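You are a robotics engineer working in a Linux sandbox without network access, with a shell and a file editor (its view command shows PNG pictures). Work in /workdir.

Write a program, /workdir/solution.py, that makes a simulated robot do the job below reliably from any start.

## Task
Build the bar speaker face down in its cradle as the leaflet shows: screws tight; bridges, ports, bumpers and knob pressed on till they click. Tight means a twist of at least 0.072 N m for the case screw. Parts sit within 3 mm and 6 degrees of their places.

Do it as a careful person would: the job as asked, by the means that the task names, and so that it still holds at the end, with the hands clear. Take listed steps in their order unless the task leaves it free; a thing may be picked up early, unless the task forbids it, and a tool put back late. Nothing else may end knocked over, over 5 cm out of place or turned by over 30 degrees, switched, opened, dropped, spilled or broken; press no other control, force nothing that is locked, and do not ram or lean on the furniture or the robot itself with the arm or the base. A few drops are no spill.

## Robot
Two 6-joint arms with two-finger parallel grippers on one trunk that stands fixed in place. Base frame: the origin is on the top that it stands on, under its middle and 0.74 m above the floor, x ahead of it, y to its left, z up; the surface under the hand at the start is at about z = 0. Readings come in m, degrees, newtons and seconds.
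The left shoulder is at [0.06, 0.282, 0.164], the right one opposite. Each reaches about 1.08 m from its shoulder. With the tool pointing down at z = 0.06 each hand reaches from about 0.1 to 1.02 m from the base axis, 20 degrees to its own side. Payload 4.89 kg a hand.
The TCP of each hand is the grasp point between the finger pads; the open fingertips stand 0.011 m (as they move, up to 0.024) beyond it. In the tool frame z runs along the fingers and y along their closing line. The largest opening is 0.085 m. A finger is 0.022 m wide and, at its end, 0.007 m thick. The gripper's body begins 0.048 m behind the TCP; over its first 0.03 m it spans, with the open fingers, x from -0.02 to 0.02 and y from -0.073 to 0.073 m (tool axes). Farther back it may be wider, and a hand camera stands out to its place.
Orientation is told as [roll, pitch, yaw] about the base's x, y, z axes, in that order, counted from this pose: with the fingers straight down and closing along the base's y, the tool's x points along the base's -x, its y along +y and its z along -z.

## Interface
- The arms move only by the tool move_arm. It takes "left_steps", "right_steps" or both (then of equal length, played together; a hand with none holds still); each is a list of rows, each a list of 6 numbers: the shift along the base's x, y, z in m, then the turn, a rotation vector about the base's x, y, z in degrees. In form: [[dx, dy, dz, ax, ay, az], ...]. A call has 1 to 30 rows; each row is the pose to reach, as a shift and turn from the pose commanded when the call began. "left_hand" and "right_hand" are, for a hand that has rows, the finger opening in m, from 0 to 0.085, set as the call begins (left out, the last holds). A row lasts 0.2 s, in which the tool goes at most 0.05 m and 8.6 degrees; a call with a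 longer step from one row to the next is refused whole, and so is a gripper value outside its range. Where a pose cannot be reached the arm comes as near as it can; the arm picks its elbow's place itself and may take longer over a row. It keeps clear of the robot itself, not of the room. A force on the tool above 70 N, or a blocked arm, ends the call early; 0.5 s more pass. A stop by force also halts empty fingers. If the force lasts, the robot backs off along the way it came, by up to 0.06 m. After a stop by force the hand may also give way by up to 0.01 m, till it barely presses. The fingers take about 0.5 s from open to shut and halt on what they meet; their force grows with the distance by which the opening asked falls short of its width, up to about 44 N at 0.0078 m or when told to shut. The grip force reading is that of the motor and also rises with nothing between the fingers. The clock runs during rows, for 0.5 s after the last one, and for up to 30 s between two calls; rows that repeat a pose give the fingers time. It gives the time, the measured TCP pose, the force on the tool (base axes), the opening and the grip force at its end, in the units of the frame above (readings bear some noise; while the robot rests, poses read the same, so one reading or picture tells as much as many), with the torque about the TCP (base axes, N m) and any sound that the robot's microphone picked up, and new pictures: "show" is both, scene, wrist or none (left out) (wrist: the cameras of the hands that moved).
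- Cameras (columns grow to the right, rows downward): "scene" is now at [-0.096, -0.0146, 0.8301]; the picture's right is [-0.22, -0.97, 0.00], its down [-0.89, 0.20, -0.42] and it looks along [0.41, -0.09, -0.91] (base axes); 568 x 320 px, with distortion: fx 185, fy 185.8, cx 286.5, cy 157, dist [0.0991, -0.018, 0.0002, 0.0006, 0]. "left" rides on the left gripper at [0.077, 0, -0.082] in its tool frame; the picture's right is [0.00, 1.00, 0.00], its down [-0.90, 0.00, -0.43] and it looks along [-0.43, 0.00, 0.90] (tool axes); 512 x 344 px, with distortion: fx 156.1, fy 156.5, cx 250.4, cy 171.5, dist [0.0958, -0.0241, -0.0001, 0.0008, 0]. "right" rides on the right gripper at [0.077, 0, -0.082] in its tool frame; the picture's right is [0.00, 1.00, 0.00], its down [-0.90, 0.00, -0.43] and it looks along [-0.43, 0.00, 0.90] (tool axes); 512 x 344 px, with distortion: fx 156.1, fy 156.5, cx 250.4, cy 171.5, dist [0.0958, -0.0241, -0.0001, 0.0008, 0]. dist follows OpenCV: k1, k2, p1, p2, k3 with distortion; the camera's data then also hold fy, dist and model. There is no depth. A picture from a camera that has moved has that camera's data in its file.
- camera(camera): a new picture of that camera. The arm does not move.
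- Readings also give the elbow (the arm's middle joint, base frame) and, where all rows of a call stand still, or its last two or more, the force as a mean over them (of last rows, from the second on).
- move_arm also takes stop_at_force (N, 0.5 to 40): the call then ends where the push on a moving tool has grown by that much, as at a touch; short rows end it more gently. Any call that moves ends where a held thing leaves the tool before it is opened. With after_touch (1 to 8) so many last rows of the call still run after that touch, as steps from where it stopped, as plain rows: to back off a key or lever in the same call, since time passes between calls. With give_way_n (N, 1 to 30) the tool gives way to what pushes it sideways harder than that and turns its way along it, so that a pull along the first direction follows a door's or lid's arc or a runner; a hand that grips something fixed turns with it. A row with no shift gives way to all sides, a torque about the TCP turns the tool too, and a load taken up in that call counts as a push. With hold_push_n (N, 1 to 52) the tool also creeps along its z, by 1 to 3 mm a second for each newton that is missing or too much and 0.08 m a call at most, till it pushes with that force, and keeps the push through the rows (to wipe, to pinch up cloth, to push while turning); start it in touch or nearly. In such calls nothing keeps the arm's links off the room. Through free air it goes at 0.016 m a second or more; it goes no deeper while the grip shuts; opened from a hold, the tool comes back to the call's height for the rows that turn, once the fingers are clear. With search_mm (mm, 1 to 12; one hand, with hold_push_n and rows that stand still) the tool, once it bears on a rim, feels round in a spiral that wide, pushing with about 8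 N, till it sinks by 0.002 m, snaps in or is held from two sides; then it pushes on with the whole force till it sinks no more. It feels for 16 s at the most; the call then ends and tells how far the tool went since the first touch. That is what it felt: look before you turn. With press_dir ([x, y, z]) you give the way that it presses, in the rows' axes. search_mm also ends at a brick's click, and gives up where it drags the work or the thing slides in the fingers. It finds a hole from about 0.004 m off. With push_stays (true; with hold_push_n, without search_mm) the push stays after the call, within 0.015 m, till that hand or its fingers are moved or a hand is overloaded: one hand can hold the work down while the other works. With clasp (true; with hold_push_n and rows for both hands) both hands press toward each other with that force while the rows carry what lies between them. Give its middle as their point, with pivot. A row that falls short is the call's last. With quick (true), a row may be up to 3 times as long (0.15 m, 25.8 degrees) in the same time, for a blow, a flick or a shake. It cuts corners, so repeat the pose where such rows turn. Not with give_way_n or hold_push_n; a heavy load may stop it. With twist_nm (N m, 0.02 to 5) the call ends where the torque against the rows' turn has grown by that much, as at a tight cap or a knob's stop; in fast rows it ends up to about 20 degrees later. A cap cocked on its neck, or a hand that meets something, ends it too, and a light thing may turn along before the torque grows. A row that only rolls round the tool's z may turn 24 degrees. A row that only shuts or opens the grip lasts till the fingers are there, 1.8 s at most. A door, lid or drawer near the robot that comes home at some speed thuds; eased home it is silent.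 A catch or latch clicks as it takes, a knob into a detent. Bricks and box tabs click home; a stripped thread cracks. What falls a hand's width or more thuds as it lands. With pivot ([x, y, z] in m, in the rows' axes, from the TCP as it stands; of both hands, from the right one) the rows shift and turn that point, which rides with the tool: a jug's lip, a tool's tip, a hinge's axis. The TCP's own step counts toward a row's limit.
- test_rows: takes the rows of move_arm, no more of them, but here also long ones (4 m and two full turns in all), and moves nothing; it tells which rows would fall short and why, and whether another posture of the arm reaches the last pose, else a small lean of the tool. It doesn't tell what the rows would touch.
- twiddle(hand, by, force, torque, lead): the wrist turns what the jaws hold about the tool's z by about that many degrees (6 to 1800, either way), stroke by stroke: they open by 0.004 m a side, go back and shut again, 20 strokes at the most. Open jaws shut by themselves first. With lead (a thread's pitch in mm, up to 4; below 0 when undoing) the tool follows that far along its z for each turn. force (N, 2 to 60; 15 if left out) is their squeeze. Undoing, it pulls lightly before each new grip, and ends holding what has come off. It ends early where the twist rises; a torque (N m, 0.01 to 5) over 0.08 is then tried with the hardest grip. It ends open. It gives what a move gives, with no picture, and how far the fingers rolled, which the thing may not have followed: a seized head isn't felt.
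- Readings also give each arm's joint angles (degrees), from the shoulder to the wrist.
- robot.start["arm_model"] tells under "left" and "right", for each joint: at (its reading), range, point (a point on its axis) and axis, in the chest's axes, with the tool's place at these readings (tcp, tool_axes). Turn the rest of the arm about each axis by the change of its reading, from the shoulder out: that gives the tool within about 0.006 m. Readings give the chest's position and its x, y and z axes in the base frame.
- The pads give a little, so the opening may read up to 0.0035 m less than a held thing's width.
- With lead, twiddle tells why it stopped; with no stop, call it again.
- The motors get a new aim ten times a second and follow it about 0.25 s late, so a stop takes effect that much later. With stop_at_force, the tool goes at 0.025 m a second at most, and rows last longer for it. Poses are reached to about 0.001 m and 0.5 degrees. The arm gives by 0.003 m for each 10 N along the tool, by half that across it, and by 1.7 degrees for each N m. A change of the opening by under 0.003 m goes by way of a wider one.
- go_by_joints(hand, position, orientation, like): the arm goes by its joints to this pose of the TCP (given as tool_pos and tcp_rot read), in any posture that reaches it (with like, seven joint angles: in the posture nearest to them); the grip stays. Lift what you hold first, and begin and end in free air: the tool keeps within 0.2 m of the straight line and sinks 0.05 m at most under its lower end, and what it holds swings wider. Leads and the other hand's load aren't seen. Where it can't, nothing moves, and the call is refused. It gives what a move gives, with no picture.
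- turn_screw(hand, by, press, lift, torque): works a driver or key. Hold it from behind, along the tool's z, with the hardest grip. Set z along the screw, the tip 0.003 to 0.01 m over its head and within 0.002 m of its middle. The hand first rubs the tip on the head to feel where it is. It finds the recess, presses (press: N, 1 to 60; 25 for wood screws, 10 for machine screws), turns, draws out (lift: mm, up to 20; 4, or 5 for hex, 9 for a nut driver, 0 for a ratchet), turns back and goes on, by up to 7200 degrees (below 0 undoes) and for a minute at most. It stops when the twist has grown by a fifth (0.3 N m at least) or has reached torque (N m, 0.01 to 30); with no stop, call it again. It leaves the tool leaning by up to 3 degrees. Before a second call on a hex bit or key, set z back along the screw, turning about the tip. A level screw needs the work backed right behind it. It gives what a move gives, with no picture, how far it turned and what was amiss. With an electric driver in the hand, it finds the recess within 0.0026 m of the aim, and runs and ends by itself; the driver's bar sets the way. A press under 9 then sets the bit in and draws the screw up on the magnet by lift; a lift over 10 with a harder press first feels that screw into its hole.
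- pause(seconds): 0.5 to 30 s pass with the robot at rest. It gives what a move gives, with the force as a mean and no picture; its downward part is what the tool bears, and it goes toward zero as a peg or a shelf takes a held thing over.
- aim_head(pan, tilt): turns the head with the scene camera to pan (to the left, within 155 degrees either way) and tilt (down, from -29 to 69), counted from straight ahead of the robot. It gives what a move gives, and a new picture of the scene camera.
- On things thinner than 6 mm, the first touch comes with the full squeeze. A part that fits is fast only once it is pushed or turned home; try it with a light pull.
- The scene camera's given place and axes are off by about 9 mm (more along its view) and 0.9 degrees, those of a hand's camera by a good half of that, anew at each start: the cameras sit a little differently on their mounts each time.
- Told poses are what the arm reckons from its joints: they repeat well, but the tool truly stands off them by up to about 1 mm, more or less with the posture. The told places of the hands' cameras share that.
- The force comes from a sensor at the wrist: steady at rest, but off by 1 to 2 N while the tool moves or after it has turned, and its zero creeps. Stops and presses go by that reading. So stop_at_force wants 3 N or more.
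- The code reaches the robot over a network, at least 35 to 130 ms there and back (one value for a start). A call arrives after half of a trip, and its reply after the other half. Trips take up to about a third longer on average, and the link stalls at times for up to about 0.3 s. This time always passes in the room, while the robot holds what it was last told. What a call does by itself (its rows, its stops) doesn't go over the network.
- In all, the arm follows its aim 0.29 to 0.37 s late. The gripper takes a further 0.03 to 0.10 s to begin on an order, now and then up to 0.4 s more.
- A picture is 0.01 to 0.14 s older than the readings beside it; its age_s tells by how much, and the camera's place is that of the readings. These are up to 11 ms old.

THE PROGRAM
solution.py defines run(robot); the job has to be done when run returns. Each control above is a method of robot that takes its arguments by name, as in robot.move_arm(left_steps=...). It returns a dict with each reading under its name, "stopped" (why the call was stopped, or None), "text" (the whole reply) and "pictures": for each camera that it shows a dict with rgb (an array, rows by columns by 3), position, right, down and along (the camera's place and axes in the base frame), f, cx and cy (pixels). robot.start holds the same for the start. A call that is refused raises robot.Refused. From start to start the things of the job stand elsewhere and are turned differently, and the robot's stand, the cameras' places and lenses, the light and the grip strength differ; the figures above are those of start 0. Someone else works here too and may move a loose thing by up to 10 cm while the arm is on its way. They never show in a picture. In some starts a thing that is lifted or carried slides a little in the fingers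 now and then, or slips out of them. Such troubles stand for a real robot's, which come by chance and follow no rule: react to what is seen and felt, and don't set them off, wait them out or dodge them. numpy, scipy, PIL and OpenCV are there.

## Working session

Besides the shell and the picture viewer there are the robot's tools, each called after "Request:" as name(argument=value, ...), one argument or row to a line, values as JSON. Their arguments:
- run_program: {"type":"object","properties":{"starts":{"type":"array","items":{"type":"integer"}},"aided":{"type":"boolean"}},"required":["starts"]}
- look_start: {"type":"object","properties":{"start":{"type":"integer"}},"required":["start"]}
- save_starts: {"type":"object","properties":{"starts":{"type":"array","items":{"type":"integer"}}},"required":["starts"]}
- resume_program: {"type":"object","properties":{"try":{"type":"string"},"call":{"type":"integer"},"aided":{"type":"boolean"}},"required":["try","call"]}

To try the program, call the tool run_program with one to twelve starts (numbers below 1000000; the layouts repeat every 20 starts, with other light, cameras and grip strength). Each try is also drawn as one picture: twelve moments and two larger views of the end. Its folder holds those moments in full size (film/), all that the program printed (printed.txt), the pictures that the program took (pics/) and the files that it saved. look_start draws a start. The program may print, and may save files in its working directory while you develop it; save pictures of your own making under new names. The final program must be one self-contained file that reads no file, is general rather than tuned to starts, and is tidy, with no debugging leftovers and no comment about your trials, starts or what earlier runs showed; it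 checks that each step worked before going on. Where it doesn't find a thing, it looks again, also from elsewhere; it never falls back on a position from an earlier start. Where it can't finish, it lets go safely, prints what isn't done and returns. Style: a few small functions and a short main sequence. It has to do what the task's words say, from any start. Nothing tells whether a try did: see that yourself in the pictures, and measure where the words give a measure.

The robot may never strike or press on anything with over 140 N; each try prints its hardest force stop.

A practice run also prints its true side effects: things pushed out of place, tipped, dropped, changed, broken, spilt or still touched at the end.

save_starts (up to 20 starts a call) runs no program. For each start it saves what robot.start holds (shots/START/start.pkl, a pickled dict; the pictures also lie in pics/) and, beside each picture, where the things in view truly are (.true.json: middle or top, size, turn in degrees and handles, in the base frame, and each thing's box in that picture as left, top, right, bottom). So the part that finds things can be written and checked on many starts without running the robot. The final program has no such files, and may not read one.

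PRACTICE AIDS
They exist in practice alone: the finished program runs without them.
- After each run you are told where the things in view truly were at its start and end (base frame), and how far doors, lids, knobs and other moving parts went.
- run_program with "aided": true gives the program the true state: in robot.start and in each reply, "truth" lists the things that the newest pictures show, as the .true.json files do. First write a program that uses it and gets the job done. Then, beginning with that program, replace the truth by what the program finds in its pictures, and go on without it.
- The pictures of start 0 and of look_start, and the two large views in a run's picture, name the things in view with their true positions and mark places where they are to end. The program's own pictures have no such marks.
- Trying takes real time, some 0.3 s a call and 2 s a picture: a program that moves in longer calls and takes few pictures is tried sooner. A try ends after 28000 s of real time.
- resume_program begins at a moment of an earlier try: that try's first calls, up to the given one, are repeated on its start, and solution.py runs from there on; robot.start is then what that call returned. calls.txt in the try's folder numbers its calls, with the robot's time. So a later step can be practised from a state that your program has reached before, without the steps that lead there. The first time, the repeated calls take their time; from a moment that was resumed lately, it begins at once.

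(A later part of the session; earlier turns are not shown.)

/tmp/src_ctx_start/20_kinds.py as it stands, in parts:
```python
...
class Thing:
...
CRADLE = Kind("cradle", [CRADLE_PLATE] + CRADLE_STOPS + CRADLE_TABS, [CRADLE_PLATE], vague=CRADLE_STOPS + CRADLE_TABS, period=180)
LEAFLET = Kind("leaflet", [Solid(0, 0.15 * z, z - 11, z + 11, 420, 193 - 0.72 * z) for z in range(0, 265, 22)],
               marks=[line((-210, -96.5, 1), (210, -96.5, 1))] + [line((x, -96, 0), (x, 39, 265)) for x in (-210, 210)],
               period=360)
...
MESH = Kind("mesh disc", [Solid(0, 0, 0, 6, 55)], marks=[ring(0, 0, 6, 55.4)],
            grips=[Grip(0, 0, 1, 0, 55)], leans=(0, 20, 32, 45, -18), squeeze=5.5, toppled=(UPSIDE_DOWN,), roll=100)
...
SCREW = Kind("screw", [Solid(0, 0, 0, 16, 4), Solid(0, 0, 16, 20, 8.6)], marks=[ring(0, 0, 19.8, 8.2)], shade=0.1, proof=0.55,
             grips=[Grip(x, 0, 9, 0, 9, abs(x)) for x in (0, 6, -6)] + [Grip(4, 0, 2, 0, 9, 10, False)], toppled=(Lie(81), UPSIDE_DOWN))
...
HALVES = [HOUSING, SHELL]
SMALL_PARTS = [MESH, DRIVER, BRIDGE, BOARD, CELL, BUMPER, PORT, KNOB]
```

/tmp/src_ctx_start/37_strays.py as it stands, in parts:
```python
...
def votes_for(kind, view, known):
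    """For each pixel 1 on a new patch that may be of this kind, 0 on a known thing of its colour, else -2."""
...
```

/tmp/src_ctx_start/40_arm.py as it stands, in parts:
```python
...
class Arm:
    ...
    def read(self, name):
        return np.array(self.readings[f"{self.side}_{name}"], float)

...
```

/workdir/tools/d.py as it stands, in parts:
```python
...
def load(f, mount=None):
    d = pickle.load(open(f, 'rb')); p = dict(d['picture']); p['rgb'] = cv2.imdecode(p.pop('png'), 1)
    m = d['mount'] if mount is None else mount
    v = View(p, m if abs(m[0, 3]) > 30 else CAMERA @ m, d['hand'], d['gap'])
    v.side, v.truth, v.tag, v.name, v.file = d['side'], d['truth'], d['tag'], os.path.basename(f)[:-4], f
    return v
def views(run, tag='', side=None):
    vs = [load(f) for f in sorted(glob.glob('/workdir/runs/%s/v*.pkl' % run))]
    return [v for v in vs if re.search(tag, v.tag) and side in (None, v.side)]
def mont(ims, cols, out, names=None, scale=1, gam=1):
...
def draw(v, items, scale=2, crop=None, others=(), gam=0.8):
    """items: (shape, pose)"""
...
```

Request:
run_program(
  starts=[311,315,319,305],
)

```text
start 311: the program ran to its end; ended at 466 s after 304 calls; force stops 0; side effects: none; picture: runs/054_start311/film.png
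truly, at the start (base frame, m): front housing middle [0.448, 0.007, 0.022], turned -91.0 degrees; steel mesh disc middle [0.519, 0.447, 0.003], turned 163.0 degrees; bar driver middle [0.109, 0.189, 0.012], turned 22.0 degrees; steel mesh disc middle [0.46, 0.28, 0.003], turned 101.0 degrees; bar driver middle [0.248, 0.416, 0.012], turned -89.0 degrees; blue cell pack middle [0.34, 0.389, 0.01], turned 73.0 degrees; sound board middle [0.371, 0.294, 0.024], turned 66.0 degrees; rear shell middle [0.318, -0.284, 0.019], turned 1.0 degrees; driver bridge middle [0.109, 0.311, 0.004], turned -151.0 degrees; driver bridge middle [0.552, 0.294, 0.004], turned 116.0 degrees; case screw middle [0.296, -0.174, 0.014], turned 106.0 degrees; case screw middle [0.253, -0.2, 0.01], turned 12.0 degrees; bass port middle [0.212, 0.263, 0.011], turned -116.0 degrees; rubber bumper middle [0.277, 0.268, 0.006], turned -78.0 degrees; bass port middle [0.439, 0.42, 0.011], turned -86.0 degrees; rubber bumper middle [0.252, 0.563, 0.006], turned -4.0 degrees
truly, at the end (base frame, m): front housing middle [0.29, 0.02, 0.034], turned -90.0 degrees; steel mesh disc middle [0.29, -0.092, 0.018], turned 91.0 degrees; bar driver middle [0.109, 0.189, 0.012], turned 22.0 degrees; steel mesh disc middle [0.29, 0.132, 0.018], turned 13.0 degrees; bar driver middle [0.248, 0.416, 0.012], turned -89.0 degrees; blue cell pack middle [0.34, 0.389, 0.01], turned 73.0 degrees; sound board middle [0.371, 0.294, 0.024], turned 66.0 degrees; rear shell middle [0.397, -0.268, 0.019], turned 2.0 degrees; driver bridge middle [0.109, 0.311, 0.004], turned -151.0 degrees; driver bridge middle [0.552, 0.294, 0.004], turned 116.0 degrees; case screw middle [0.414, -0.192, 0.01], turned -134.0 degrees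; bass port middle [0.212, 0.263, 0.011], turned -116.0 degrees; rubber bumper middle [0.277, 0.268, 0.006], turned -78.0 degrees; bass port middle [0.439, 0.42, 0.011], turned -86.0 degrees; rubber bumper middle [0.252, 0.563, 0.006], turned -4.0 degrees; ribbed knob middle [0.165, 0.549, 0.008], turned -58.0 degrees
The speaker is built.

start 315: the program ran to its end; ended at 441 s after 289 calls; force stops 0; side effects: none; picture: runs/054_start315/film.png
truly, at the start (base frame, m): front housing middle [0.447, -0.005, 0.022], turned -89.0 degrees; steel mesh disc middle [0.259, 0.235, 0.003], turned 89.0 degrees; bar driver middle [0.117, 0.304, 0.012], turned -123.0 degrees; steel mesh disc middle [0.22, 0.337, 0.003], turned -30.0 degrees; bar driver middle [0.502, 0.451, 0.012], turned -161.0 degrees; blue cell pack middle [0.333, 0.273, 0.01], turned 97.0 degrees; sound board middle [0.39, 0.46, 0.024], turned 120.0 degrees; rear shell middle [0.37, -0.32, 0.019], turned 0.0 degrees; driver bridge middle [0.176, 0.074, 0.004], turned -118.0 degrees; driver bridge middle [0.477, 0.234, 0.004], turned 172.0 degrees; case screw middle [0.376, -0.398, 0.01], turned 97.0 degrees; bass port middle [0.388, 0.215, 0.011], turned 7.0 degrees; rubber bumper middle [0.357, 0.378, 0.006], turned -45.0 degrees; bass port middle [0.3, 0.441, 0.011], turned -45.0 degrees; rubber bumper middle [0.426, 0.356, 0.006], turned 138.0 degrees; ribbed knob middle [0.191, 0.472, 0.008], turned -163.0 degrees
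truly, at the end (base frame, m): front housing middle [0.29, -0.03, 0.034], turned -90.0 degrees; steel mesh disc middle [0.29, -0.143, 0.018], turned 12.0 degrees; bar driver middle [0.117, 0.304, 0.012], turned -123.0 degrees; steel mesh disc middle [0.289, 0.082, 0.018], turned -47.0 degrees; bar driver middle [0.502, 0.451, 0.012], turned -161.0 degrees; blue cell pack middle [0.333, 0.273, 0.01], turned 97.0 degrees; sound board middle [0.39, 0.46, 0.024], turned 120.0 degrees; rear shell middle [0.37, -0.32, 0.019], turned 0.0 degrees; driver bridge middle [0.176, 0.074, 0.004], turned -118.0 degrees; driver bridge middle [0.477, 0.234, 0.004], turned 172.0 degrees; bass port middle [0.388, 0.215, 0.011], turned 7.0 degrees; rubber bumper middle [0.357, 0.378, 0.006], turned -45.0 degrees; bass port middle [0.3, 0.441, 0.011], turned -45.0 degrees; rubber bumper middle [0.426, 0.356, 0.006], turned 138.0 degrees; ribbed knob middle [0.191, 0.472, 0.008], turned -163.0 degrees; medium coil middle [0.28, -0.925, 0.011], turned -90.0 degrees
The speaker is built.

start 319: the program ran to its end; ended at 405 s after 283 calls; force stops 0; side effects: none; picture: runs/054_start319/film.png
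truly, at the start (base frame, m): front housing middle [0.427, 0.061, 0.022], turned -88.0 degrees; steel mesh disc middle [0.424, 0.549, 0.003], turned 151.0 degrees; bar driver middle [0.191, 0.482, 0.012], turned -152.0 degrees; steel mesh disc middle [0.239, 0.374, 0.003], turned 95.0 degrees; bar driver middle [0.123, 0.114, 0.012], turned -93.0 degrees; blue cell pack middle [0.407, 0.292, 0.01], turned -93.0 degrees; sound board middle [0.153, 0.283, 0.024], turned 133.0 degrees; rear shell middle [0.371, -0.296, 0.019], turned 0.0 degrees; driver bridge middle [0.577, 0.359, 0.004], turned 174.0 degrees; driver bridge middle [0.531, 0.424, 0.004], turned 153.0 degrees; case screw middle [0.461, -0.434, 0.01], turned -95.0 degrees; case screw middle [0.361, -0.226, 0.01], turned 19.0 degrees; bass port middle [0.504, 0.283, 0.011], turned -140.0 degrees; rubber bumper middle [0.045, 0.31, 0.006], turned 49.0 degrees; bass port middle [0.29, 0.44, 0.011], turned -17.0 degrees; rubber bumper middle [0.293, 0.492, 0.006], turned 103.0 degrees
truly, at the end (base frame, m): front housing middle [0.29, 0.02, 0.034], turned -90.0 degrees; steel mesh disc middle [0.29, 0.132, 0.018], turned 23.0 degrees; bar driver middle [0.191, 0.482, 0.012], turned -152.0 degrees; steel mesh disc middle [0.29, -0.091, 0.018], turned 159.0 degrees; bar driver middle [0.123, 0.114, 0.012], turned -93.0 degrees; blue cell pack middle [0.407, 0.292, 0.01], turned -93.0 degrees; sound board middle [0.153, 0.283, 0.024], turned 133.0 degrees; rear shell middle [0.371, -0.296, 0.019], turned 0.0 degrees; driver bridge middle [0.577, 0.359, 0.004], turned 174.0 degrees; driver bridge middle [0.531, 0.424, 0.004], turned 153.0 degrees; case screw middle [0.361, -0.226, 0.01], turned 19.0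 degrees; bass port middle [0.504, 0.283, 0.011], turned -140.0 degrees; rubber bumper middle [0.045, 0.31, 0.006], turned 49.0 degrees; bass port middle [0.29, 0.44, 0.011], turned -17.0 degrees; rubber bumper middle [0.293, 0.492, 0.006], turned 103.0 degrees; ribbed knob middle [0.414, 0.436, 0.008], turned -151.0 degrees
The speaker is built.

start 305: the program ran to its end; ended at 1448 s after 913 calls; force stops 0; side effects: none; picture: runs/054_start305/film.png
truly, at the start (base frame, m): front housing middle [0.439, -0.038, 0.022], turned -90.0 degrees; steel mesh disc middle [0.132, 0.24, 0.003], turned -69.0 degrees; bar driver middle [0.575, 0.345, 0.012], turned 106.0 degrees; steel mesh disc middle [0.235, 0.242, 0.003], turned 115.0 degrees; bar driver middle [0.386, 0.339, 0.012], turned -46.0 degrees; blue cell pack middle [0.096, 0.044, 0.01], turned 1.0 degrees; sound board middle [0.556, 0.481, 0.024], turned 80.0 degrees; rear shell middle [0.472, -0.305, 0.019], turned 0.0 degrees; driver bridge middle [0.393, 0.229, 0.004], turned 156.0 degrees; driver bridge middle [0.515, 0.263, 0.004], turned -90.0 degrees; bass port middle [0.31, 0.428, 0.011], turned -130.0 degrees; rubber bumper middle [0.484, 0.413, 0.006], turned 154.0 degrees; ribbed knob middle [0.468, 0.333, 0.008], turned 39.0 degrees; leaflet middle [0.629, -0.03, 0.133], turned -90.0 degrees
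truly, at the end (base frame, m): front housing middle [0.29, -0.03, 0.034], turned -90.0 degrees; steel mesh disc middle [0.282, -0.134, 0.024], turned -46.0 degrees; bar driver middle [0.575, 0.345, 0.012], turned 106.0 degrees; steel mesh disc middle [0.29, 0.082, 0.018], turned 123.0 degrees; bar driver middle [0.386, 0.339, 0.012], turned -46.0 degrees; blue cell pack middle [0.096, 0.044, 0.01], turned 1.0 degrees; sound board middle [0.556, 0.481, 0.024], turned 80.0 degrees; rear shell middle [0.472, -0.305, 0.019], turned 0.0 degrees; driver bridge middle [0.393, 0.229, 0.004], turned 156.0 degrees; driver bridge middle [0.515, 0.263, 0.004], turned -90.0 degrees; bass port middle [0.31, 0.428, 0.011], turned -130.0 degrees; rubber bumper middle [0.22, 0.36, 0.006], turned -104.0 degrees; bass port middle [0.235, 0.415, 0.011], turned 45.0 degrees; rubber bumper middle [0.484, 0.413, 0.006], turned 154.0 degrees; ribbed knob middle [0.468, 0.333, 0.008], turned 39.0 degrees; medium coil middle [0.28, -0.925, 0.011], turned -90.0 degrees
Stopped because no mesh disc was found. Not done: mesh disc.
```

```bash
cd /workdir; cp dev/final_v2.py solution.py; for r in runs/054_*; do echo $r; grep -hE "\] (aslant|spread|level|FALLEN|TROUBLE|CRASH)" $r/log.txt | cut -d']' -f2- | cut -c1-70 | tr '\n' '|'; echo; done
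```

```text
runs/054_start305
 TROUBLE INJECTED| aslant [-8.5 -8.7  8.1] 21 -0.49| spread 32.8 0.1| level 32.8 3.1| FALLEN IN| TROUBLE INJECTED| TROUBLE no mesh disc was found| TROUBLE no mesh disc was found|
runs/054_start311
 TROUBLE INJECTED| aslant [-6.5  8.1  8.1] 22 -0.63| spread 32.8 0.1| level 32.8 3.5| FALLEN IN| TROUBLE INJECTED| aslant [4.7 2.  6.8] 18 -0.25| spread 32.8 0.2| level 32.8 3.5| FALLEN IN|
runs/054_start315
 TROUBLE INJECTED| aslant [ 9.3 -8.5  7.9] 22 -0.18| spread 32.5 0.0| level 32.5 3.3| FALLEN IN| TROUBLE INJECTED| aslant [7.  5.8 8.3] 21 -0.96| spread 33.2 0.2| level 33.2 2.7| FALLEN IN|
runs/054_start319
 TROUBLE INJECTED| aslant [3.9 3.6 6.7] 18 -0.83| spread 32.5 0.0| level 32.5 3.1| FALLEN IN| TROUBLE INJECTED| aslant [-5.1  5.7  7. ] 19 -0.56| spread 32.5 0.0| level 32.5 2.4| FALLEN IN|
```

```bash
cd /workdir; grep -hE "INJECTED|LOST|identify|survey" runs/054_start305/log.txt | cut -c1-110 | sed -n 6,20p; cd tools; cat > t.py <<'E'
from d import *
log=open('/workdir/runs/054_start305/log.txt').read()
n=int(re.findall(r'\[(\d+) \d+s\] LOST',log)[1])
vs=[v for v in views('054_start305') if int(v.name[1:])>n][:8]
st=sorted(glob.glob('/workdir/runs/054_start305/state_*.pk'),key=lambda f:int(f.split('_')[-1][:-3]))[-1]
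s=pickle.load(open(st,'rb')); K={k.name:k for k in [CRADLE,LEAFLET,SCREW]+HALVES+SMALL_PARTS}
known=[Thing(K[n],p) for n,p in s['built']+s['tall']+[x for x in s['loose'] if x[0]!='mesh disc']]
p=np.array([282,-134,24.]); ims=[]
pal=np.array([(0,160,0),(0,255,0),(255,128,0),(0,0,255),(200,160,90),(0,0,0),(160,160,160),(255,0,255)],np.float32)
for v in vs[:4]:
    ims.append(draw(v,[],1.5,(p,50))); vo=votes_for(MESH,v,known); c=pal[v.colours]; c[vo>0]=255; v.rgb=c; ims.append(draw(v,[],1.5,(p,50)))
mont(ims,8,'a')
E
python t.py
```

```text
[196 288s] identify mesh disc  [279.  75.  29.] 4 score 0.62 [282.3  74.7  25.4] tilt 21
[215 326s] survey for mesh disc right 0
[229 349s] identify mesh disc  [132. 240.   3.] 4 score 0.87 [131.8 241.    3. ] tilt 0
[249 382s] INJECTED [-7.69  3.35  0.  ]
[249 382s] TROUBLE INJECTED
[249 382s] LOST mesh disc [131.8  240.96] [ 282.2 -138.1  119.1] 49.3
[276 418s] identify mesh disc  [132.  18.  46.] 4 score -0.14 [103.1  51.1   3. ] tilt 0
[285 432s] identify mesh disc AS cell pack [104.  42.  21.] 3 score 1.13 [96.2 45.2  9.5] tilt 0
[299 465s] survey for mesh disc right 0
[299 465s] survey for mesh disc right 14
[341 512s] identify mesh disc  [ 457. -306.   48.] 4 score -0.56 [ 458.1 -295.6   41. ] tilt 0
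[353 534s] identify mesh disc AS driver [ 468. -436.   21.] 4 score -0.16 [ 447.8 -433.2   26.4] tilt 108
[366 561s] identify mesh disc  [ 521. -435.   18.] 4 score -0.28 [ 468.1 -442.8   24.3] tilt 48
[379 583s] identify mesh disc  [ 562. -422.    9.] 4 score -0.45 [ 563.5 -423.2   27.5] tilt 83
[391 602s] identify mesh disc  [ 602. -416.    8.] 4 score -0.53 [ 581.9 -418.9   26.4] tilt 85
```

View /workdir/v/a.png

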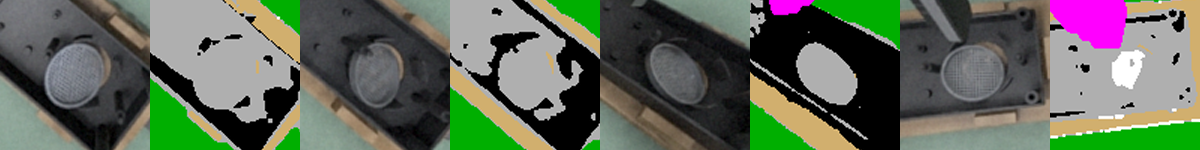

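```bash
cd /workdir; ls; md5sum solution.py dev/final_v2.py; wc -l src/*; cat build.sh
```

```text
build.sh
dev
pics
runs
shots
solution.py
src
start0
tools
v
b4fe14d25458d3545e1ad689f671e510  solution.py
b4fe14d25458d3545e1ad689f671e510  dev/final_v2.py
  195 src/10_geometry.py
  165 src/20_kinds.py
  201 src/30_view.py
  189 src/35_find.py
  142 src/37_strays.py
  171 src/40_arm.py
   95 src/50_bench.py
  198 src/60_worker.py
  250 src/70_handling.py
  229 src/80_build.py
   39 src/90_main.py
 1874 total
#!/bin/bash
# build.sh dev/eX.py : development build;  build.sh : final build
cd /workdir
if [ -n "$1" ]; then cat src/[1-9]*.py dev/hook.py $1 > solution.py; else cat src/[1-9]*.py | grep -v '^ *log(' > solution.py; fi
python -c "import solution"; wc -l solution.py
```

```bash
cd /workdir; cat src/50_bench.py src/60_worker.py
```

```text
# ---------------------------------------------------------------- the bench

class Bench:
    """What is known of the bench and of the things on it."""

    def __init__(self):
        self.built, self.loose, self.tall = [], [], []
        self.homes = {}         # where the front housing and the rear shell first lay
        self.wall = np.inf
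        self.on_mat = None
        self.bare = np.zeros(BENCH.shape[:2], bool)

    def find_bounds(self, views):
        """The mat, the wall behind it and the leaflet on it."""
        bare, seen = chart(views, [MAT])
        mat = BENCH[cv2.morphologyEx(np.uint8(2 * bare > seen), cv2.MORPH_OPEN, np.ones((7, 7))) > 0]
        on_mat = np.all((BENCH >= mat.min(0)) & (BENCH <= mat.max(0)), -1)
        leaflet = find_leaflet(views, on_mat)
        if not leaflet:
            raise Trouble("the leaflet was not found")
        self.tall, self.wall = [leaflet], mat[:, 0].max()
        self.on_mat = on_mat & (gap_to(self.tall, BENCH + (0, 0, 1)) > 0) & (distance(STAND, BENCH + (0, 0, 1)) > 10)

    @property
    def known(self):
        return self.tall + self.built + [t for t in self.loose if t.sure]

    def take_in(self, views, sure=False):
        """Notes the loose parts that the views show."""
        self.bare |= chart(views, [MAT])[0] > 0
        wanted = [kind for kind in HALVES if all(t.kind is not kind for t in self.built + self.loose)]
        free = self.on_mat & (gap_to([t for t in self.loose if t.kind is SHELL], BENCH + (0, 0, 1)) > 10)
        for half in find_halves(views, wanted, free):
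            self.loose.append(half)
            self.homes.setdefault(half.kind, half.pose)
        large = self.tall + self.built + [t for t in self.loose if t.kind in HALVES]
        self.note(find_small_parts(views, large), sure)
        self.note(find_screws(views, large + [t for t in self.loose if t.kind in SMALL_PARTS]), sure)

    def note(self, found, sure):
        for new in found:
            old = [t for t in self.loose if apart(t.pose, new.pose) < 16]
            if self.on_mat[cell_of(new.pose)] and not any(t.sure and (t.kind is new.kind or tilt(t.pose) > 1) for t in old):
                self.loose = [t for t in self.loose if t not in old] + [Thing(new.kind, new.pose, sure and new.sure)]

    def doubt(self, kinds):
        """What is noted as a loose part of one of these kinds may be another part."""
        for thing in self.loose:
            thing.sure = thing.sure and thing.kind not in kinds

    def leads(self, kind, views, centre, radius):
        """Places in this circle where a part of this kind may have got to."""
        glimpsed = [t.middle for t in self.loose if t.kind is kind and not t.sure and np.linalg.norm(t.middle - centre) < radius]
        cells = self.on_mat & (self.bare | (gap_to(self.built + self.loose, BENCH + (0, 0, 1)) < 16))
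        odd = odd_places(kind, views, self.known, cells & (np.linalg.norm(BENCH - centre, axis=-1) < radius), 5)
        places = glimpsed + [place for place in odd if all(np.linalg.norm(place - other) > 20 for other in glimpsed)]
        return sorted(places, key=lambda place: np.linalg.norm(place - centre))

    def identify(self, kind, place, views):
        """Notes how a new part lies, if close views of the place show one; tells whether it is of this kind."""
        cells, known = np.linalg.norm((BENCH - place)[..., :2], axis=-1) < kind.size / 2 + 20, self.known
        kinds = {kind, *(t.kind for t in self.loose if not t.sure and t.kind is not SCREW and gap_to([t], place) < 8)}
        self.loose = [t for t in self.loose if t.sure or t.kind is not kind or np.linalg.norm(t.middle - place) > 1]
        if not views:
            return False
        spots = [place, *odd_places(kind, views, known, cells, 1)]
        best = max((s for spot, guess in itertools.product(spots, kinds) for s in sightings_at(spot, guess, views, known)),
                   key=lambda s: s.score)
        thing = Thing(best.kind, best.pose)
        log("identify", kind.name, "" if best.kind is kind else "AS " + best.kind.name, place.round(), len(views), "score %.2f" % best.score, thing.middle.round(1), "tilt %.0f" % tilt(best.pose))
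        if best.score < 0 or gap_to(known, thing.middle) < 0:
            return False
        self.loose = [thing] + [t for t in self.loose if t.sure or gap_to([thing], t.middle) > 14]
        return best.kind is kind

    def obstacles(self, pose):
        """Points on all that stands near this place, known or not."""
        things = self.built + self.loose
        unknown = BENCH[self.on_mat & ~self.bare & (np.linalg.norm(BENCH - pose[:3, 3], axis=-1) < 140)]
        unknown = unknown[gap_to(things, unknown + (0, 0, 1)) > 16]
        points = np.vstack([apply(t.pose, t.kind.points) for t in things] + [unknown + (0, 0, z) for z in (10, 30)])
        return points[np.linalg.norm(points - pose[:3, 3], axis=1) < 200]

    def room(self, points):
        """How far each of the points is from the wall and the leaflet."""
        return np.minimum(self.wall - points[:, 0], gap_to(self.tall, points))

    def free_places(self, near):
        """Places with bare mat all around, the roomy and near ones first."""
        free = self.on_mat & self.bare & (gap_to(self.loose + self.built[:1], BENCH + (0, 0, 1)) > 0)
        room = cv2.distanceTransform(np.uint8(free), cv2.DIST_L2, 5)[::6, ::6] * CELL_SIZE
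        places, room = BENCH[::6, ::6][room > 40], room[room > 40]
        return places[np.argsort(np.linalg.norm(places - near, axis=1) - 8 * np.minimum(room, 65))]


# ---------------------------------------------------------------- getting about

ROOM, LEAST_ROOM = 12.0, 4.0
LOAD_LEEWAY = 3.0       # a held part may come so much closer to things than the hand
HOVER = 45.0
MOTOR_CAPS = 1.55       # how far they stand out of the wrist, in radii of its links
CLUTTER = 65.0          # about how high the things on the mat get

# Where the camera goes to look over the bench: distance and bearing from the arm's axis, height and pitch.
FIRST_SURVEY = [(300, -85, 260, 20), (290, -38, 260, 20), (290, 10, 260, 20), (290, 58, 260, 20),
                (400, 25, 280, 0), (370, -5, 280, -5), (350, -20, 240, -25), (410, -32, 280, 0)]
CLOSER_SURVEY = [(400, -75, 220, 5), (220, -105, 220, 30), (220, -60, 220, 30), (220, -15, 220, 30), (220, 35, 220, 30),
                 (340, 40, 220, 10), (470, 15, 230, 5), (420, 10, 220, -20), (540, 0, 240, 5), (540, -16, 240, 5),
                 (560, -30, 240, 5), (390, -8, 220, -20), (400, -15, 220, 10), (480, -50, 230, 5)]

# The height of the TCP and the pitches of the hand, the best first, for looking at one place.
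WIDELY, CLOSELY = (145, (25, 0, -25, 45)), (LOW, (-25, 0, 25, 45))


@dataclass
class Load:
    kind: Kind
    pose: np.ndarray        # in the hand's frame
    width: float
    origin: np.ndarray      # where it was picked up
    rest: Lie               # how it can be set down


class Worker:
    """The robot at the bench: one arm works while the other is parked."""

    def __init__(self, robot):
        readings = dict(robot.start)
        self.arms = [Arm(robot, side, readings) for side in ("right", "left")]
        self.arm = None
        self.load = None
        self.misses = []        # poses of the hand at which a grip has failed
        self.bench = Bench()

    def room(self, arm, pose, load=None):
        """How far the hand, its wrist and its load keep off the wall, the leaflet and the rest of the robot."""
        limbs, other = arm.limbs(pose), self.arms[arm is self.arms[0]]
        wrist = np.vstack([limbs[4, 4:], *limbs[5:]])
        bulk = np.vstack([wrist, balls(apply(pose, hand_points(round(load.width) if load else 85)))])
        if load:
            bulk = np.vstack([bulk, balls(apply(pose @ load.pose, load.kind.points[::3]), -LOAD_LEEWAY)])
        fixed = np.minimum(self.bench.room(bulk[:, :3]) - MOTOR_CAPS * bulk[:, 3], distance(STAND + COLLARS, bulk[:, :3]) - bulk[:, 3])
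        return min(fixed.min(), np.min(wrist[:, 2] - wrist[:, 3]) - CLUTTER,
                   gap_between(bulk, np.vstack([*limbs[:3], *other.parked_limbs])))

    def room_over(self, arm, pose, load=None):
        """The least room at this pose and on the way up from it; none if it is out of the arm's range."""
        if not arm.in_range(pose):
            return 0.0
        way_up = pose, above(pose, 20), above(pose, HOVER), at_height(above(pose, HOVER), TRAVEL)
        return min(self.room(arm, p, load) for p in way_up)

    def routes(self, arm, start, goal, load):
        """The ways with room to the goal: straight, along a lane in front of the leaflet, or high over everything."""
        out = above(start, HOVER) if reaches_under(start) else start
        room = min(ROOM, *(self.room(arm, at_height(p, max(p[2, 3], LOW)), load) - 2 for p in (out, goal)))
        ways = [(TRAVEL, [])]
        for cradle, ahead in itertools.product(self.bench.built[:1], (0, 40, 80)):
            x, y = cradle.pose[:2, 3] + (ahead, 0)
            turn = [(x, y, start), (x, y, goal)]
            ways += [(TRAVEL, turn), (TRAVEL, [(x + 40, start[1, 3], start)] + turn)]
        ways += [(TRAVEL + 15, places) for _, places in ways] if load else [(LOW, [])]
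        ways += [(HIGH, []), (HIGH, [(*arm.hub[:2, 3], pose) for pose in (start, goal)])]
        for room, (height, places) in itertools.product((room, room / 2), ways):
            up, over = (at_height(pose, max(pose[2, 3], height)) for pose in (out, goal))
            stops = [start, out, up, *(frame(x, y, height, yaw=angles(pose)[2]) for x, y, pose in places), over, goal]
            route = [pose for a, b in zip(stops, stops[1:]) if a is not b for pose in arm.way(a, b)]
            if all(pose[2, 3] < min(height, TRAVEL) - 1 or self.room(arm, pose, load) > room for pose in route):
                yield route

    def travel(self, goal, gap=None, then=()):
        """Goes to the goal if it and the poses after it can be reached; tells whether it did."""
        arm = self.arm
        if arm.in_range(goal) and self.room(arm, goal, self.load) > LEAST_ROOM:
            for route in self.routes(arm, arm.pose, goal, self.load):
                if arm.can_follow(route, then):
                    clear = next((k for k, pose in enumerate([arm.pose] + route[:-1]) if pose[2, 3] > LOW - 5), 0)
                    if gap is not None and clear:       # low down the fingers would push against things
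                        arm.follow(route[:clear])
                        route = route[clear - 1:]
                    arm.follow(route, gap, rest=1)
                    return True
        return False

    def use(self, arm):
        if arm is not self.arm:
            if self.arm:
                if not self.travel(self.arm.hub):
                    raise Trouble(f"the {self.arm.side} arm finds no way back")
                self.arm.move(self.arm.parked)
            self.arm = arm
            if arm:
                arm.move(arm.hub)

    def look_from(self, poses):
        return [self.arm.look() for pose in poses if self.room(self.arm, pose) > ROOM and self.travel(pose, 85)]

    def survey(self, stations):
        arm = self.arm
        return self.look_from(camera_at(*arm.around(radius, bearing), z, arm.sign * bearing, pitch)
                              for radius, bearing, z, pitch in stations)

    def calibrate(self):
        """Finds the cradle, and how the camera really sits on the hand by looking at the cradle from all sides."""
        arm = self.arm
        views = self.look_from([camera_at(280, 0, 330, 0, 15)])
        cradle = find_cradle(views)
        x, y = cradle[:2, 3]
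        ahead = self.look_from([camera_at(x - 10, y, 250, 0, -20)])
        near = x, y + arm.sign * 127
        heading = arm.heading(frame(*near))
        yaws = heading + np.clip(np.sort(wrap(np.arange(45, 360, 90) - heading)), -150, 150)
        views += self.look_from([frame(x, y - arm.sign * 100, TRAVEL, yaw=-arm.sign * 90)] + [frame(*near, 150, yaw=a) for a in yaws])
        for yaw in yaws[::-1]:
            arm.move(frame(*near, 75, yaw=yaw), rest=1)
            views.append(arm.look())

        def place(values):
            arm.mount = CAMERA @ frame(*values[:6])
            for view in views + ahead:
                view.pose = view.hand @ arm.mount
            return cradle @ frame(*values[6:8], yaw=values[8])

        found = fit(CRADLE, place, [6, 6, 6, 0.6, 0.6, 0.6, 10, 10, 2], views, (16, 12, 8, 5, 3, 1.5, 1.5))
        log("calibrated", arm.side, found.values, found.support)
        if found.support < 0.6:
            raise Trouble("the cradle was not found")
        self.bench.built = self.bench.built or [Thing(CRADLE, turned(found.pose, 180 * (found.pose[0, 1] < 0)))]
        arm.offset = (self.bench.built[0].pose - found.pose)[:3, 3]
        return views[:1] + ahead

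    def get_ready(self):
        for arm in self.arms:
            for pose in (at_height(arm.pose, HIGH), at_height(arm.hub, HIGH), arm.parked):
                arm.move(pose)
        views = []
        for arm in self.arms:
            self.use(arm)
            views += self.calibrate() + self.survey(FIRST_SURVEY)
        self.bench.find_bounds(views)
        self.bench.take_in(views, sure=True)
        if sum(t.kind is SCREW for t in self.bench.known) < len(SCREW_PLACES):      # later the work may hide one
            self.follow_leads(SCREW, views, self.bench.built[0].pose[:3, 3], 240)

    def stations(self, arm, place, height, pitches):
        """Poses of the hand from which its camera sees the place, one for each side that has room."""
        for bearing in range(0, 360, 45):
            for pitch, twist in itertools.product(pitches, (0, 45, -45, 90, -90, 135, -135)):
                pose = frame(0, 0, height, 0, pitch, arm.heading(frame(*place)) + twist)
                x, y, z = (pose @ CAMERA)[:3, 3] - place
                pose = frame(*apply(frame(-x, -y, yaw=bearing), (z / 2, 0, 0))) @ pose
                right, down, depth = apply(inverse(pose @ CAMERA), place)
                if abs(right) < 0.8 * depth and -0.7 * depth < down < 0.05 * depth and self.room_over(arm, pose) > ROOM:
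                    yield pose
                    break

    def views_of(self, place, way):
        choices = [(arm, list(self.stations(arm, place, *way))) for arm in self.arms]
        arm, poses = max(choices, key=lambda choice: min(len(choice[1]), 5) + 1.5 * (choice[0] is self.arm))
        self.use(arm)
        return self.look_from(poses[::1 + len(poses) // 6])

    def follow_leads(self, kind, views, centre, radius):
        """Looks closely at what in this circle may be a new part of this kind; tells whether there is one."""
        leads = self.bench.leads(kind, views, centre, radius)
        return any(self.bench.identify(kind, place, self.views_of(place, CLOSELY)) for place in leads)

    def look_for(self, kind, views, centre, radius):
        before = len(self.bench.known)
        if views:
            self.bench.take_in(views)
        return len(self.bench.known) > before if kind in HALVES else self.follow_leads(kind, views, centre, radius)

    def look_around(self, kind, *places):
        """Looks for a part that has gone, around one place after the other."""
        return any(self.look_for(kind, self.views_of(place, WIDELY), place, 220) for place in np.multiply(places, (1, 1, 0)))

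    def find(self, kind):
        """A loose part of this kind; looks over the bench again if none is known."""
        arms = sorted(self.arms, key=lambda arm: arm is not self.arm)
        surveys = [([], self.arm), *itertools.product((CLOSER_SURVEY, FIRST_SURVEY), arms)]
        self.bench.doubt({t.kind for t in self.bench.built} - {kind})       # none of these is left
        while not (things := [t for t in self.bench.loose if t.kind is kind and t.sure]):
            if not surveys:
                self.bench.doubt(SMALL_PARTS + [SCREW])
                raise Trouble(f"no {kind.name} was found")
            stations, arm = surveys.pop(0)
            log("survey for", kind.name, arm.side, len(stations))
            self.use(arm)
            self.look_for(kind, self.survey(stations), self.arm.pose[:3, 3], np.inf)
        return things[0]
```

```bash
cd /workdir; cat src/70_handling.py
```

```text
# ---------------------------------------------------------------- picking up and setting down

RELEASE = 4.0                   # how much wider than a part the fingers open to let it go
LEAST_SPARE = 5.0               # and to come for it where there is little room
LEAST_BITE = 4.5                # how far inside the pads the middle of a screw's head has to be
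FULL_LEAN = 60                  # of a hand that grips a toppled part to right it

# How the hand comes, in the part's frame, and its load once it has shut: fingers that come askew turn the part.
Hold = namedtuple("Hold", "cost arm opening reach load final")


def hand_on(grip, lean):
    """The hand's pose in the part's frame; a leaning hand grips with the lower corners of its pads."""
    corner = np.sign(lean)
    return frame(grip.x, grip.y, grip.tip, yaw=grip.yaw) @ frame(2 * corner, pitch=lean) @ frame(-11 * corner, 0, fingertip(grip.width))


def crowding(worker, arm, pose, load, obstacles):
    """A cost for coming close to other things, to the robot itself, to the ends of the arm's range and to a miss."""
    room, gap = worker.room_over(arm, pose, load), load.width if load else 85
    if room < LEAST_ROOM:
        return np.inf
    clearance = distance(hand_solids(gap), apply(inverse(pose), obstacles)).min(initial=99)
    grounded = apply(pose, hand_points(round(gap)))[:, 2].min() < -0.2
    strain = abs(arm.twist(pose)) / 90 + np.linalg.norm(arm.span(pose)) / 150
    misses = sum(apart(pose, miss) < 20 and pose[:3, 1] @ miss[:3, 1] > 0.9 for miss in worker.misses)
    return 2 * max(0, 5 - clearance) + 50 * (clearance < 1 or grounded) + max(0, 25 - room) ** 2 / 40 + strain + 25 * misses


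def toppled_grips(kind, lie):
    """Grips on a part that lies so, each with a lean and the tilt to which it rights the part."""
    pose = kind.resting((0, 0, 0), 0, lie)
    across, z = np.ptp(apply(pose, kind.points)[:, 1]), apply(pose, kind.waist)[2]
    tip, height = max(0.6, z - 12), 23 if kind in HALVES else kind.points[:, 2].max()
    middle = apply(pose, (0, 0, height / 2))[0]
    if across > 85:
        return [(Grip(middle, 0, 2 * z - 0.75 * height, yaw, height), 0, lie.tilt / 2) for yaw in (90, -90)]
    righting = Grip((z - tip) / np.tan(np.radians(FULL_LEAN)) - 4.5, 0, tip, 0, across)
    lifting = [Grip(x, 0, tip, yaw, across, 45 + abs(x)) for yaw in (0, 180) for x in (0, -6, 6)]
    lifting += [Grip(middle, 0, tip, yaw, height, 45) for yaw in (90, 270) if abs(lie.tilt - 90) < 20]
    return [(righting, FULL_LEAN, max(0, lie.tilt - kind.roll)), *itertools.product(lifting, kind.leans, [lie.tilt])]


def hands_on(thing):
    """Each grip and lean, with the hand's pose in the part's frame and how the part can be set down."""
    kind = thing.kind
    if is_toppled(thing.pose):
        lie = max(kind.toppled, key=lambda lie: kind.resting((0, 0, 0), 0, lie)[2, :3] @ thing.pose[2, :3])
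        for grip, lean, rest in toppled_grips(kind, lie):
            yield grip, lean, inverse(kind.resting((0, 0, 0), 0, lie)) @ hand_on(grip, lean), Lie(rest, lie.spin)
    else:
        for grip, lean in itertools.product(kind.grips, kind.leans):
            x, _, z = apply(inverse(hand_on(grip, lean)), kind.waist)
            if kind is not SCREW or min(11 - abs(x), z + fingertip(grip.width)) > LEAST_BITE:
                yield grip, lean, hand_on(grip, lean), UPRIGHT


def holds_for(worker, thing, targets):
    """The ways to grip a part, wherever it lies; from a final one it can be set on one of the targets."""
    kind, toppled = thing.kind, is_toppled(thing.pose)
    turns = [0] if toppled and tilt(thing.pose) < 150 and kind is not MESH else range(0, 360, kind.period or 15)
    skews = [0, 15, -15, 30, -30] if kind is BRIDGE and not toppled else [0]
    if kind is MESH and thing.middle[2] > 4.5:      # only flat on the mat can it be felt which way up it is
        targets = []
    for arm, (grip, lean, hand, rest) in itertools.product(worker.arms, hands_on(thing)):
        load = Load(kind, inverse(hand), grip.width, thing.pose, rest)
        final = (grip.final and not rest.tilt and (lean == 0 or kind is SCREW)
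                 and any(worker.room_over(arm, target @ hand, load) > ROOM for target in targets))
        for turn, skew, spare in itertools.product(turns, skews, (kind.spare, LEAST_SPARE)):
            opening = (grip.width + 22 * abs(np.sin(np.radians(skew)))) / np.cos(np.radians(skew)) + spare
            if opening < 90:
                cost = grip.cost + (abs(lean) + abs(skew)) / 5 + 20 * (skew != 0 or not final)
                cost += 2 * (arm is not worker.arm) + 1.5 * (kind.spare - spare)
                reach = frame(yaw=turn) @ frame(grip.x, yaw=skew) @ frame(-grip.x) @ hand
                yield Hold(cost, arm, min(85, opening), reach, load, final and skew == 0)


def best_first(worker, thing, holds):
    """The holds for which there is room, by their own cost and that of their crowding."""
    obstacles, weighed = worker.bench.obstacles(thing.pose), []
    foreign = obstacles[gap_to([thing], obstacles) > 0.5]
    for hold in sorted(holds, key=lambda h: h.cost):
        while weighed and weighed[0].cost < hold.cost:
            yield weighed.pop(0)
        pose, coming = thing.pose @ hold.reach, replace(hold.load, pose=inverse(hold.reach), width=hold.opening)
        hidden = covered(worker.bench.built, thing.middle[None], (over(thing, hold.reach) @ CAMERA)[:3, 3])[0]
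        jaws = [Solid(0, 0, -fingertip(hold.load.width), 0, 22, hold.opening)]
        caught = np.any(distance(jaws, apply(inverse(pose), foreign)) < 0)
        cost = hold.cost + 30 * hidden + 50 * caught + crowding(worker, hold.arm, pose, coming, obstacles)
        if cost < np.inf:
            weighed = sorted(weighed + [hold._replace(cost=cost)], key=lambda h: h.cost)
    yield from weighed


def over(thing, hand):
    """Where the hand starts to go down on a part."""
    return thing.pose @ raised(hand, HOVER) if 3 < tilt(thing.pose) < 55 else above(thing.pose @ hand, HOVER)


def approach(worker, thing, targets):
    """Brings a hand over the part; gives the hold that it is set for."""
    for hold in best_first(worker, thing, holds_for(worker, thing, targets)):
        pose, load = thing.pose @ hold.reach, hold.load
        onward = (route for target in targets for route in worker.routes(hold.arm, pose, target @ inverse(load.pose), load))
        if thing.kind not in HALVES or load.rest.tilt or any(onward):
            worker.use(hold.arm)
            then = [over(thing, hold.reach), pose, at_height(above(pose, HOVER), TRAVEL)]
            if any(worker.travel(at_height(pose @ frame(z=back), TRAVEL), load.width + 50, then) for back in (70, 0)):
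                log("hold", thing.kind.name, thing.pose[:2, 3].round(), hold.arm.side, "cost %.1f" % hold.cost, angles(pose)[1:].round(), hold.final)
                return hold
    worker.bench.loose.sort(key=lambda t: t is thing)
    raise Trouble(f"the {thing.kind.name} is out of reach")


def look_again(worker, thing, support):
    """Notes the exact place of a part; if it has gone, looks around for it."""
    view = worker.arm.look()
    worker.bench.bare |= chart([view], [MAT])[0] > 0
    found = fit_level(thing.kind, thing.pose, [view], others=worker.bench.built)
    log("seen", thing.kind.name, found.values, "sup %.2f" % found.support)
    if found.support < support or apart(found.pose, thing.pose) > 7:
        lose_track(worker, thing)
    thing.pose = found.pose


def lose_track(worker, thing):
    worker.bench.loose.remove(thing)
    worker.look_around(thing.kind, thing.middle)
    raise Trouble(f"the {thing.kind.name} is not where it was")


def is_holding(arm, width):
    return max(0.75 * width - 1, width - 4.5) < arm.gap < width + 1.5 and arm.read("grasp_force") > 3


def check_way_up(arm, mesh):
    """A mesh disc looks much the same from both sides, but upside down its middle stands higher."""
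    start = frame(*mesh.pose[:2, 3], LOW, yaw=angles(arm.pose)[2])
    arm.move(start)
    height = arm.feel(apply(mesh.pose, MESH_FLOOR))
    arm.move(start)
    log("mesh floor", height)
    if height > 2.2:
        mesh.pose = mesh.pose @ frame(z=6, roll=180)
        raise Trouble("the mesh disc lies upside down")


def pick_up(worker, thing, targets):
    """Grips a part; tells whether it can go to one of the targets in this hold."""
    _, arm, opening, reach, load, final = approach(worker, thing, targets)
    look_again(worker, thing, 0.3)
    if final and thing.kind is MESH:
        check_way_up(arm, thing)
    arm.move(over(thing, reach), load.width + 50, rest=1)
    look_again(worker, thing, 0.4)
    arm.grip(opening)
    is_down = arm.feel_down(thing.pose @ reach, 5) < 2.5
    if is_down:
        arm.grip(load.width - thing.kind.squeeze)
    log("gripped" if is_down else "MET SOMETHING", arm.gap, arm.read("grasp_force"))
    if not is_down or not is_holding(arm, load.width):
        arm.grip(opening)
        log("MISSED")
        worker.misses.append(arm.pose)
        lose_track(worker, thing)
    x, _, z = (inverse(arm.pose) @ thing.pose @ reach)[:3, 3]
    worker.load = replace(load, pose=frame(x, 0, z) @ load.pose)
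    worker.bench.loose.remove(thing)
    worker.bench.bare |= gap_to([thing], BENCH + (0, 0, 1)) < 16
    return final


def carry(worker, targets):
    """Brings the load over the handiest of the targets; gives that one, or None if there is no way."""
    hand, obstacles = inverse(worker.load.pose), worker.bench.obstacles(targets[0])
    released = replace(worker.load, width=worker.load.width + RELEASE)
    costs = [crowding(worker, worker.arm, target @ hand, released, obstacles) for target in targets]
    for cost, target in sorted(zip(costs, targets), key=lambda pair: pair[0]):
        pose = target @ hand
        if cost < np.inf and worker.travel(raised(pose, HOVER), then=[pose, pose @ frame(z=HOVER)]):
            return target
    return None


def let_go(worker):
    arm, load = worker.arm, worker.load
    pose = arm.pose @ load.pose
    arm.grip(load.width + RELEASE)
    worker.load = None
    arm.move(arm.pose @ frame(z=HOVER), step=20)
    return pose


def free_targets(worker):
    """For one free place after the other, the poses there that suit the load; a long part goes back where it lay."""
    arm, load, bench = worker.arm, worker.load, worker.bench
    if load.kind in HALVES:
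        home = bench.homes[load.kind]
        yield [load.kind.resting(home[:3, 3], angles(home)[2] + yaw, load.rest) for yaw in (90, -90)]
        return
    lift = max(0, -apply(load.kind.resting((0, 0, 0), 0, load.rest) @ inverse(load.pose), hand_points(round(load.width)))[:, 2].min())
    for place in bench.free_places(np.r_[arm.around(400, -30), 0]):
        if np.linalg.norm(place[:2] - arm.axis) > NEAREST + 40 and place[0] < bench.built[0].pose[0, 3] + 140:
            yaws = range(0, 360, 30)
            if load.rest.tilt:
                hand, obstacles = hand_on(Grip(0, 0, 1, 0, 0), FULL_LEAN), bench.obstacles(frame(*place))
                yaws = [yaw for yaw in yaws if crowding(worker, arm, frame(*place, yaw=yaw) @ hand, None, obstacles) < 8]
            if yaws:
                yield [load.kind.resting(place + (0, 0, lift), yaw, load.rest) for yaw in yaws]


def set_aside(worker):
    """Sets the load on a free place where it is easy to grip."""
    arm, load = worker.arm, worker.load
    for targets in free_targets(worker):
        target = carry(worker, targets)
        if target is not None:
            arm.feel_down(raised(target @ inverse(load.pose), -4), 10)
            pose = frame(*(let_go(worker) - target)[:2, 3]) @ target
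            log("set aside", target[:2, 3], load.rest)
            if is_toppled(load.origin):
                worker.look_around(load.kind, apply(pose, load.kind.waist))
            else:
                worker.bench.loose.insert(0, Thing(load.kind, pose))
            return
    raise Trouble(f"there is no free place for the {load.kind.name}")


def clear_around(worker, thing):
    """Takes a close neighbour away from a part on which a grip has failed."""
    points = apply(thing.pose, thing.kind.points)
    close = [t for t in worker.bench.loose if t is not thing and t.sure and t.kind not in HALVES and gap_to([t], points).min() < 20]
    if close and any(gap_to([thing], miss[:3, 3]) < 30 for miss in worker.misses):
        pick_up(worker, close[len(worker.misses) % len(close)], [])
        set_aside(worker)


def recover(worker):
    """Frees the hand after a trouble, and looks for a part that has slipped out of it."""
    arm, load = worker.arm, worker.load
    if load and not is_holding(arm, load.width):
        log("LOST", load.kind.name, load.origin[:2, 3], arm.pose[:3, 3], arm.gap)
        arm.grip(load.width)
        worker.load = None
        here, back = arm.pose[:3, 3], (load.origin - arm.pose)[:3, 3]
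        worker.look_around(load.kind, here + 60 * unit(back), here + 0.8 * back)
    elif load:
        set_aside(worker)
```

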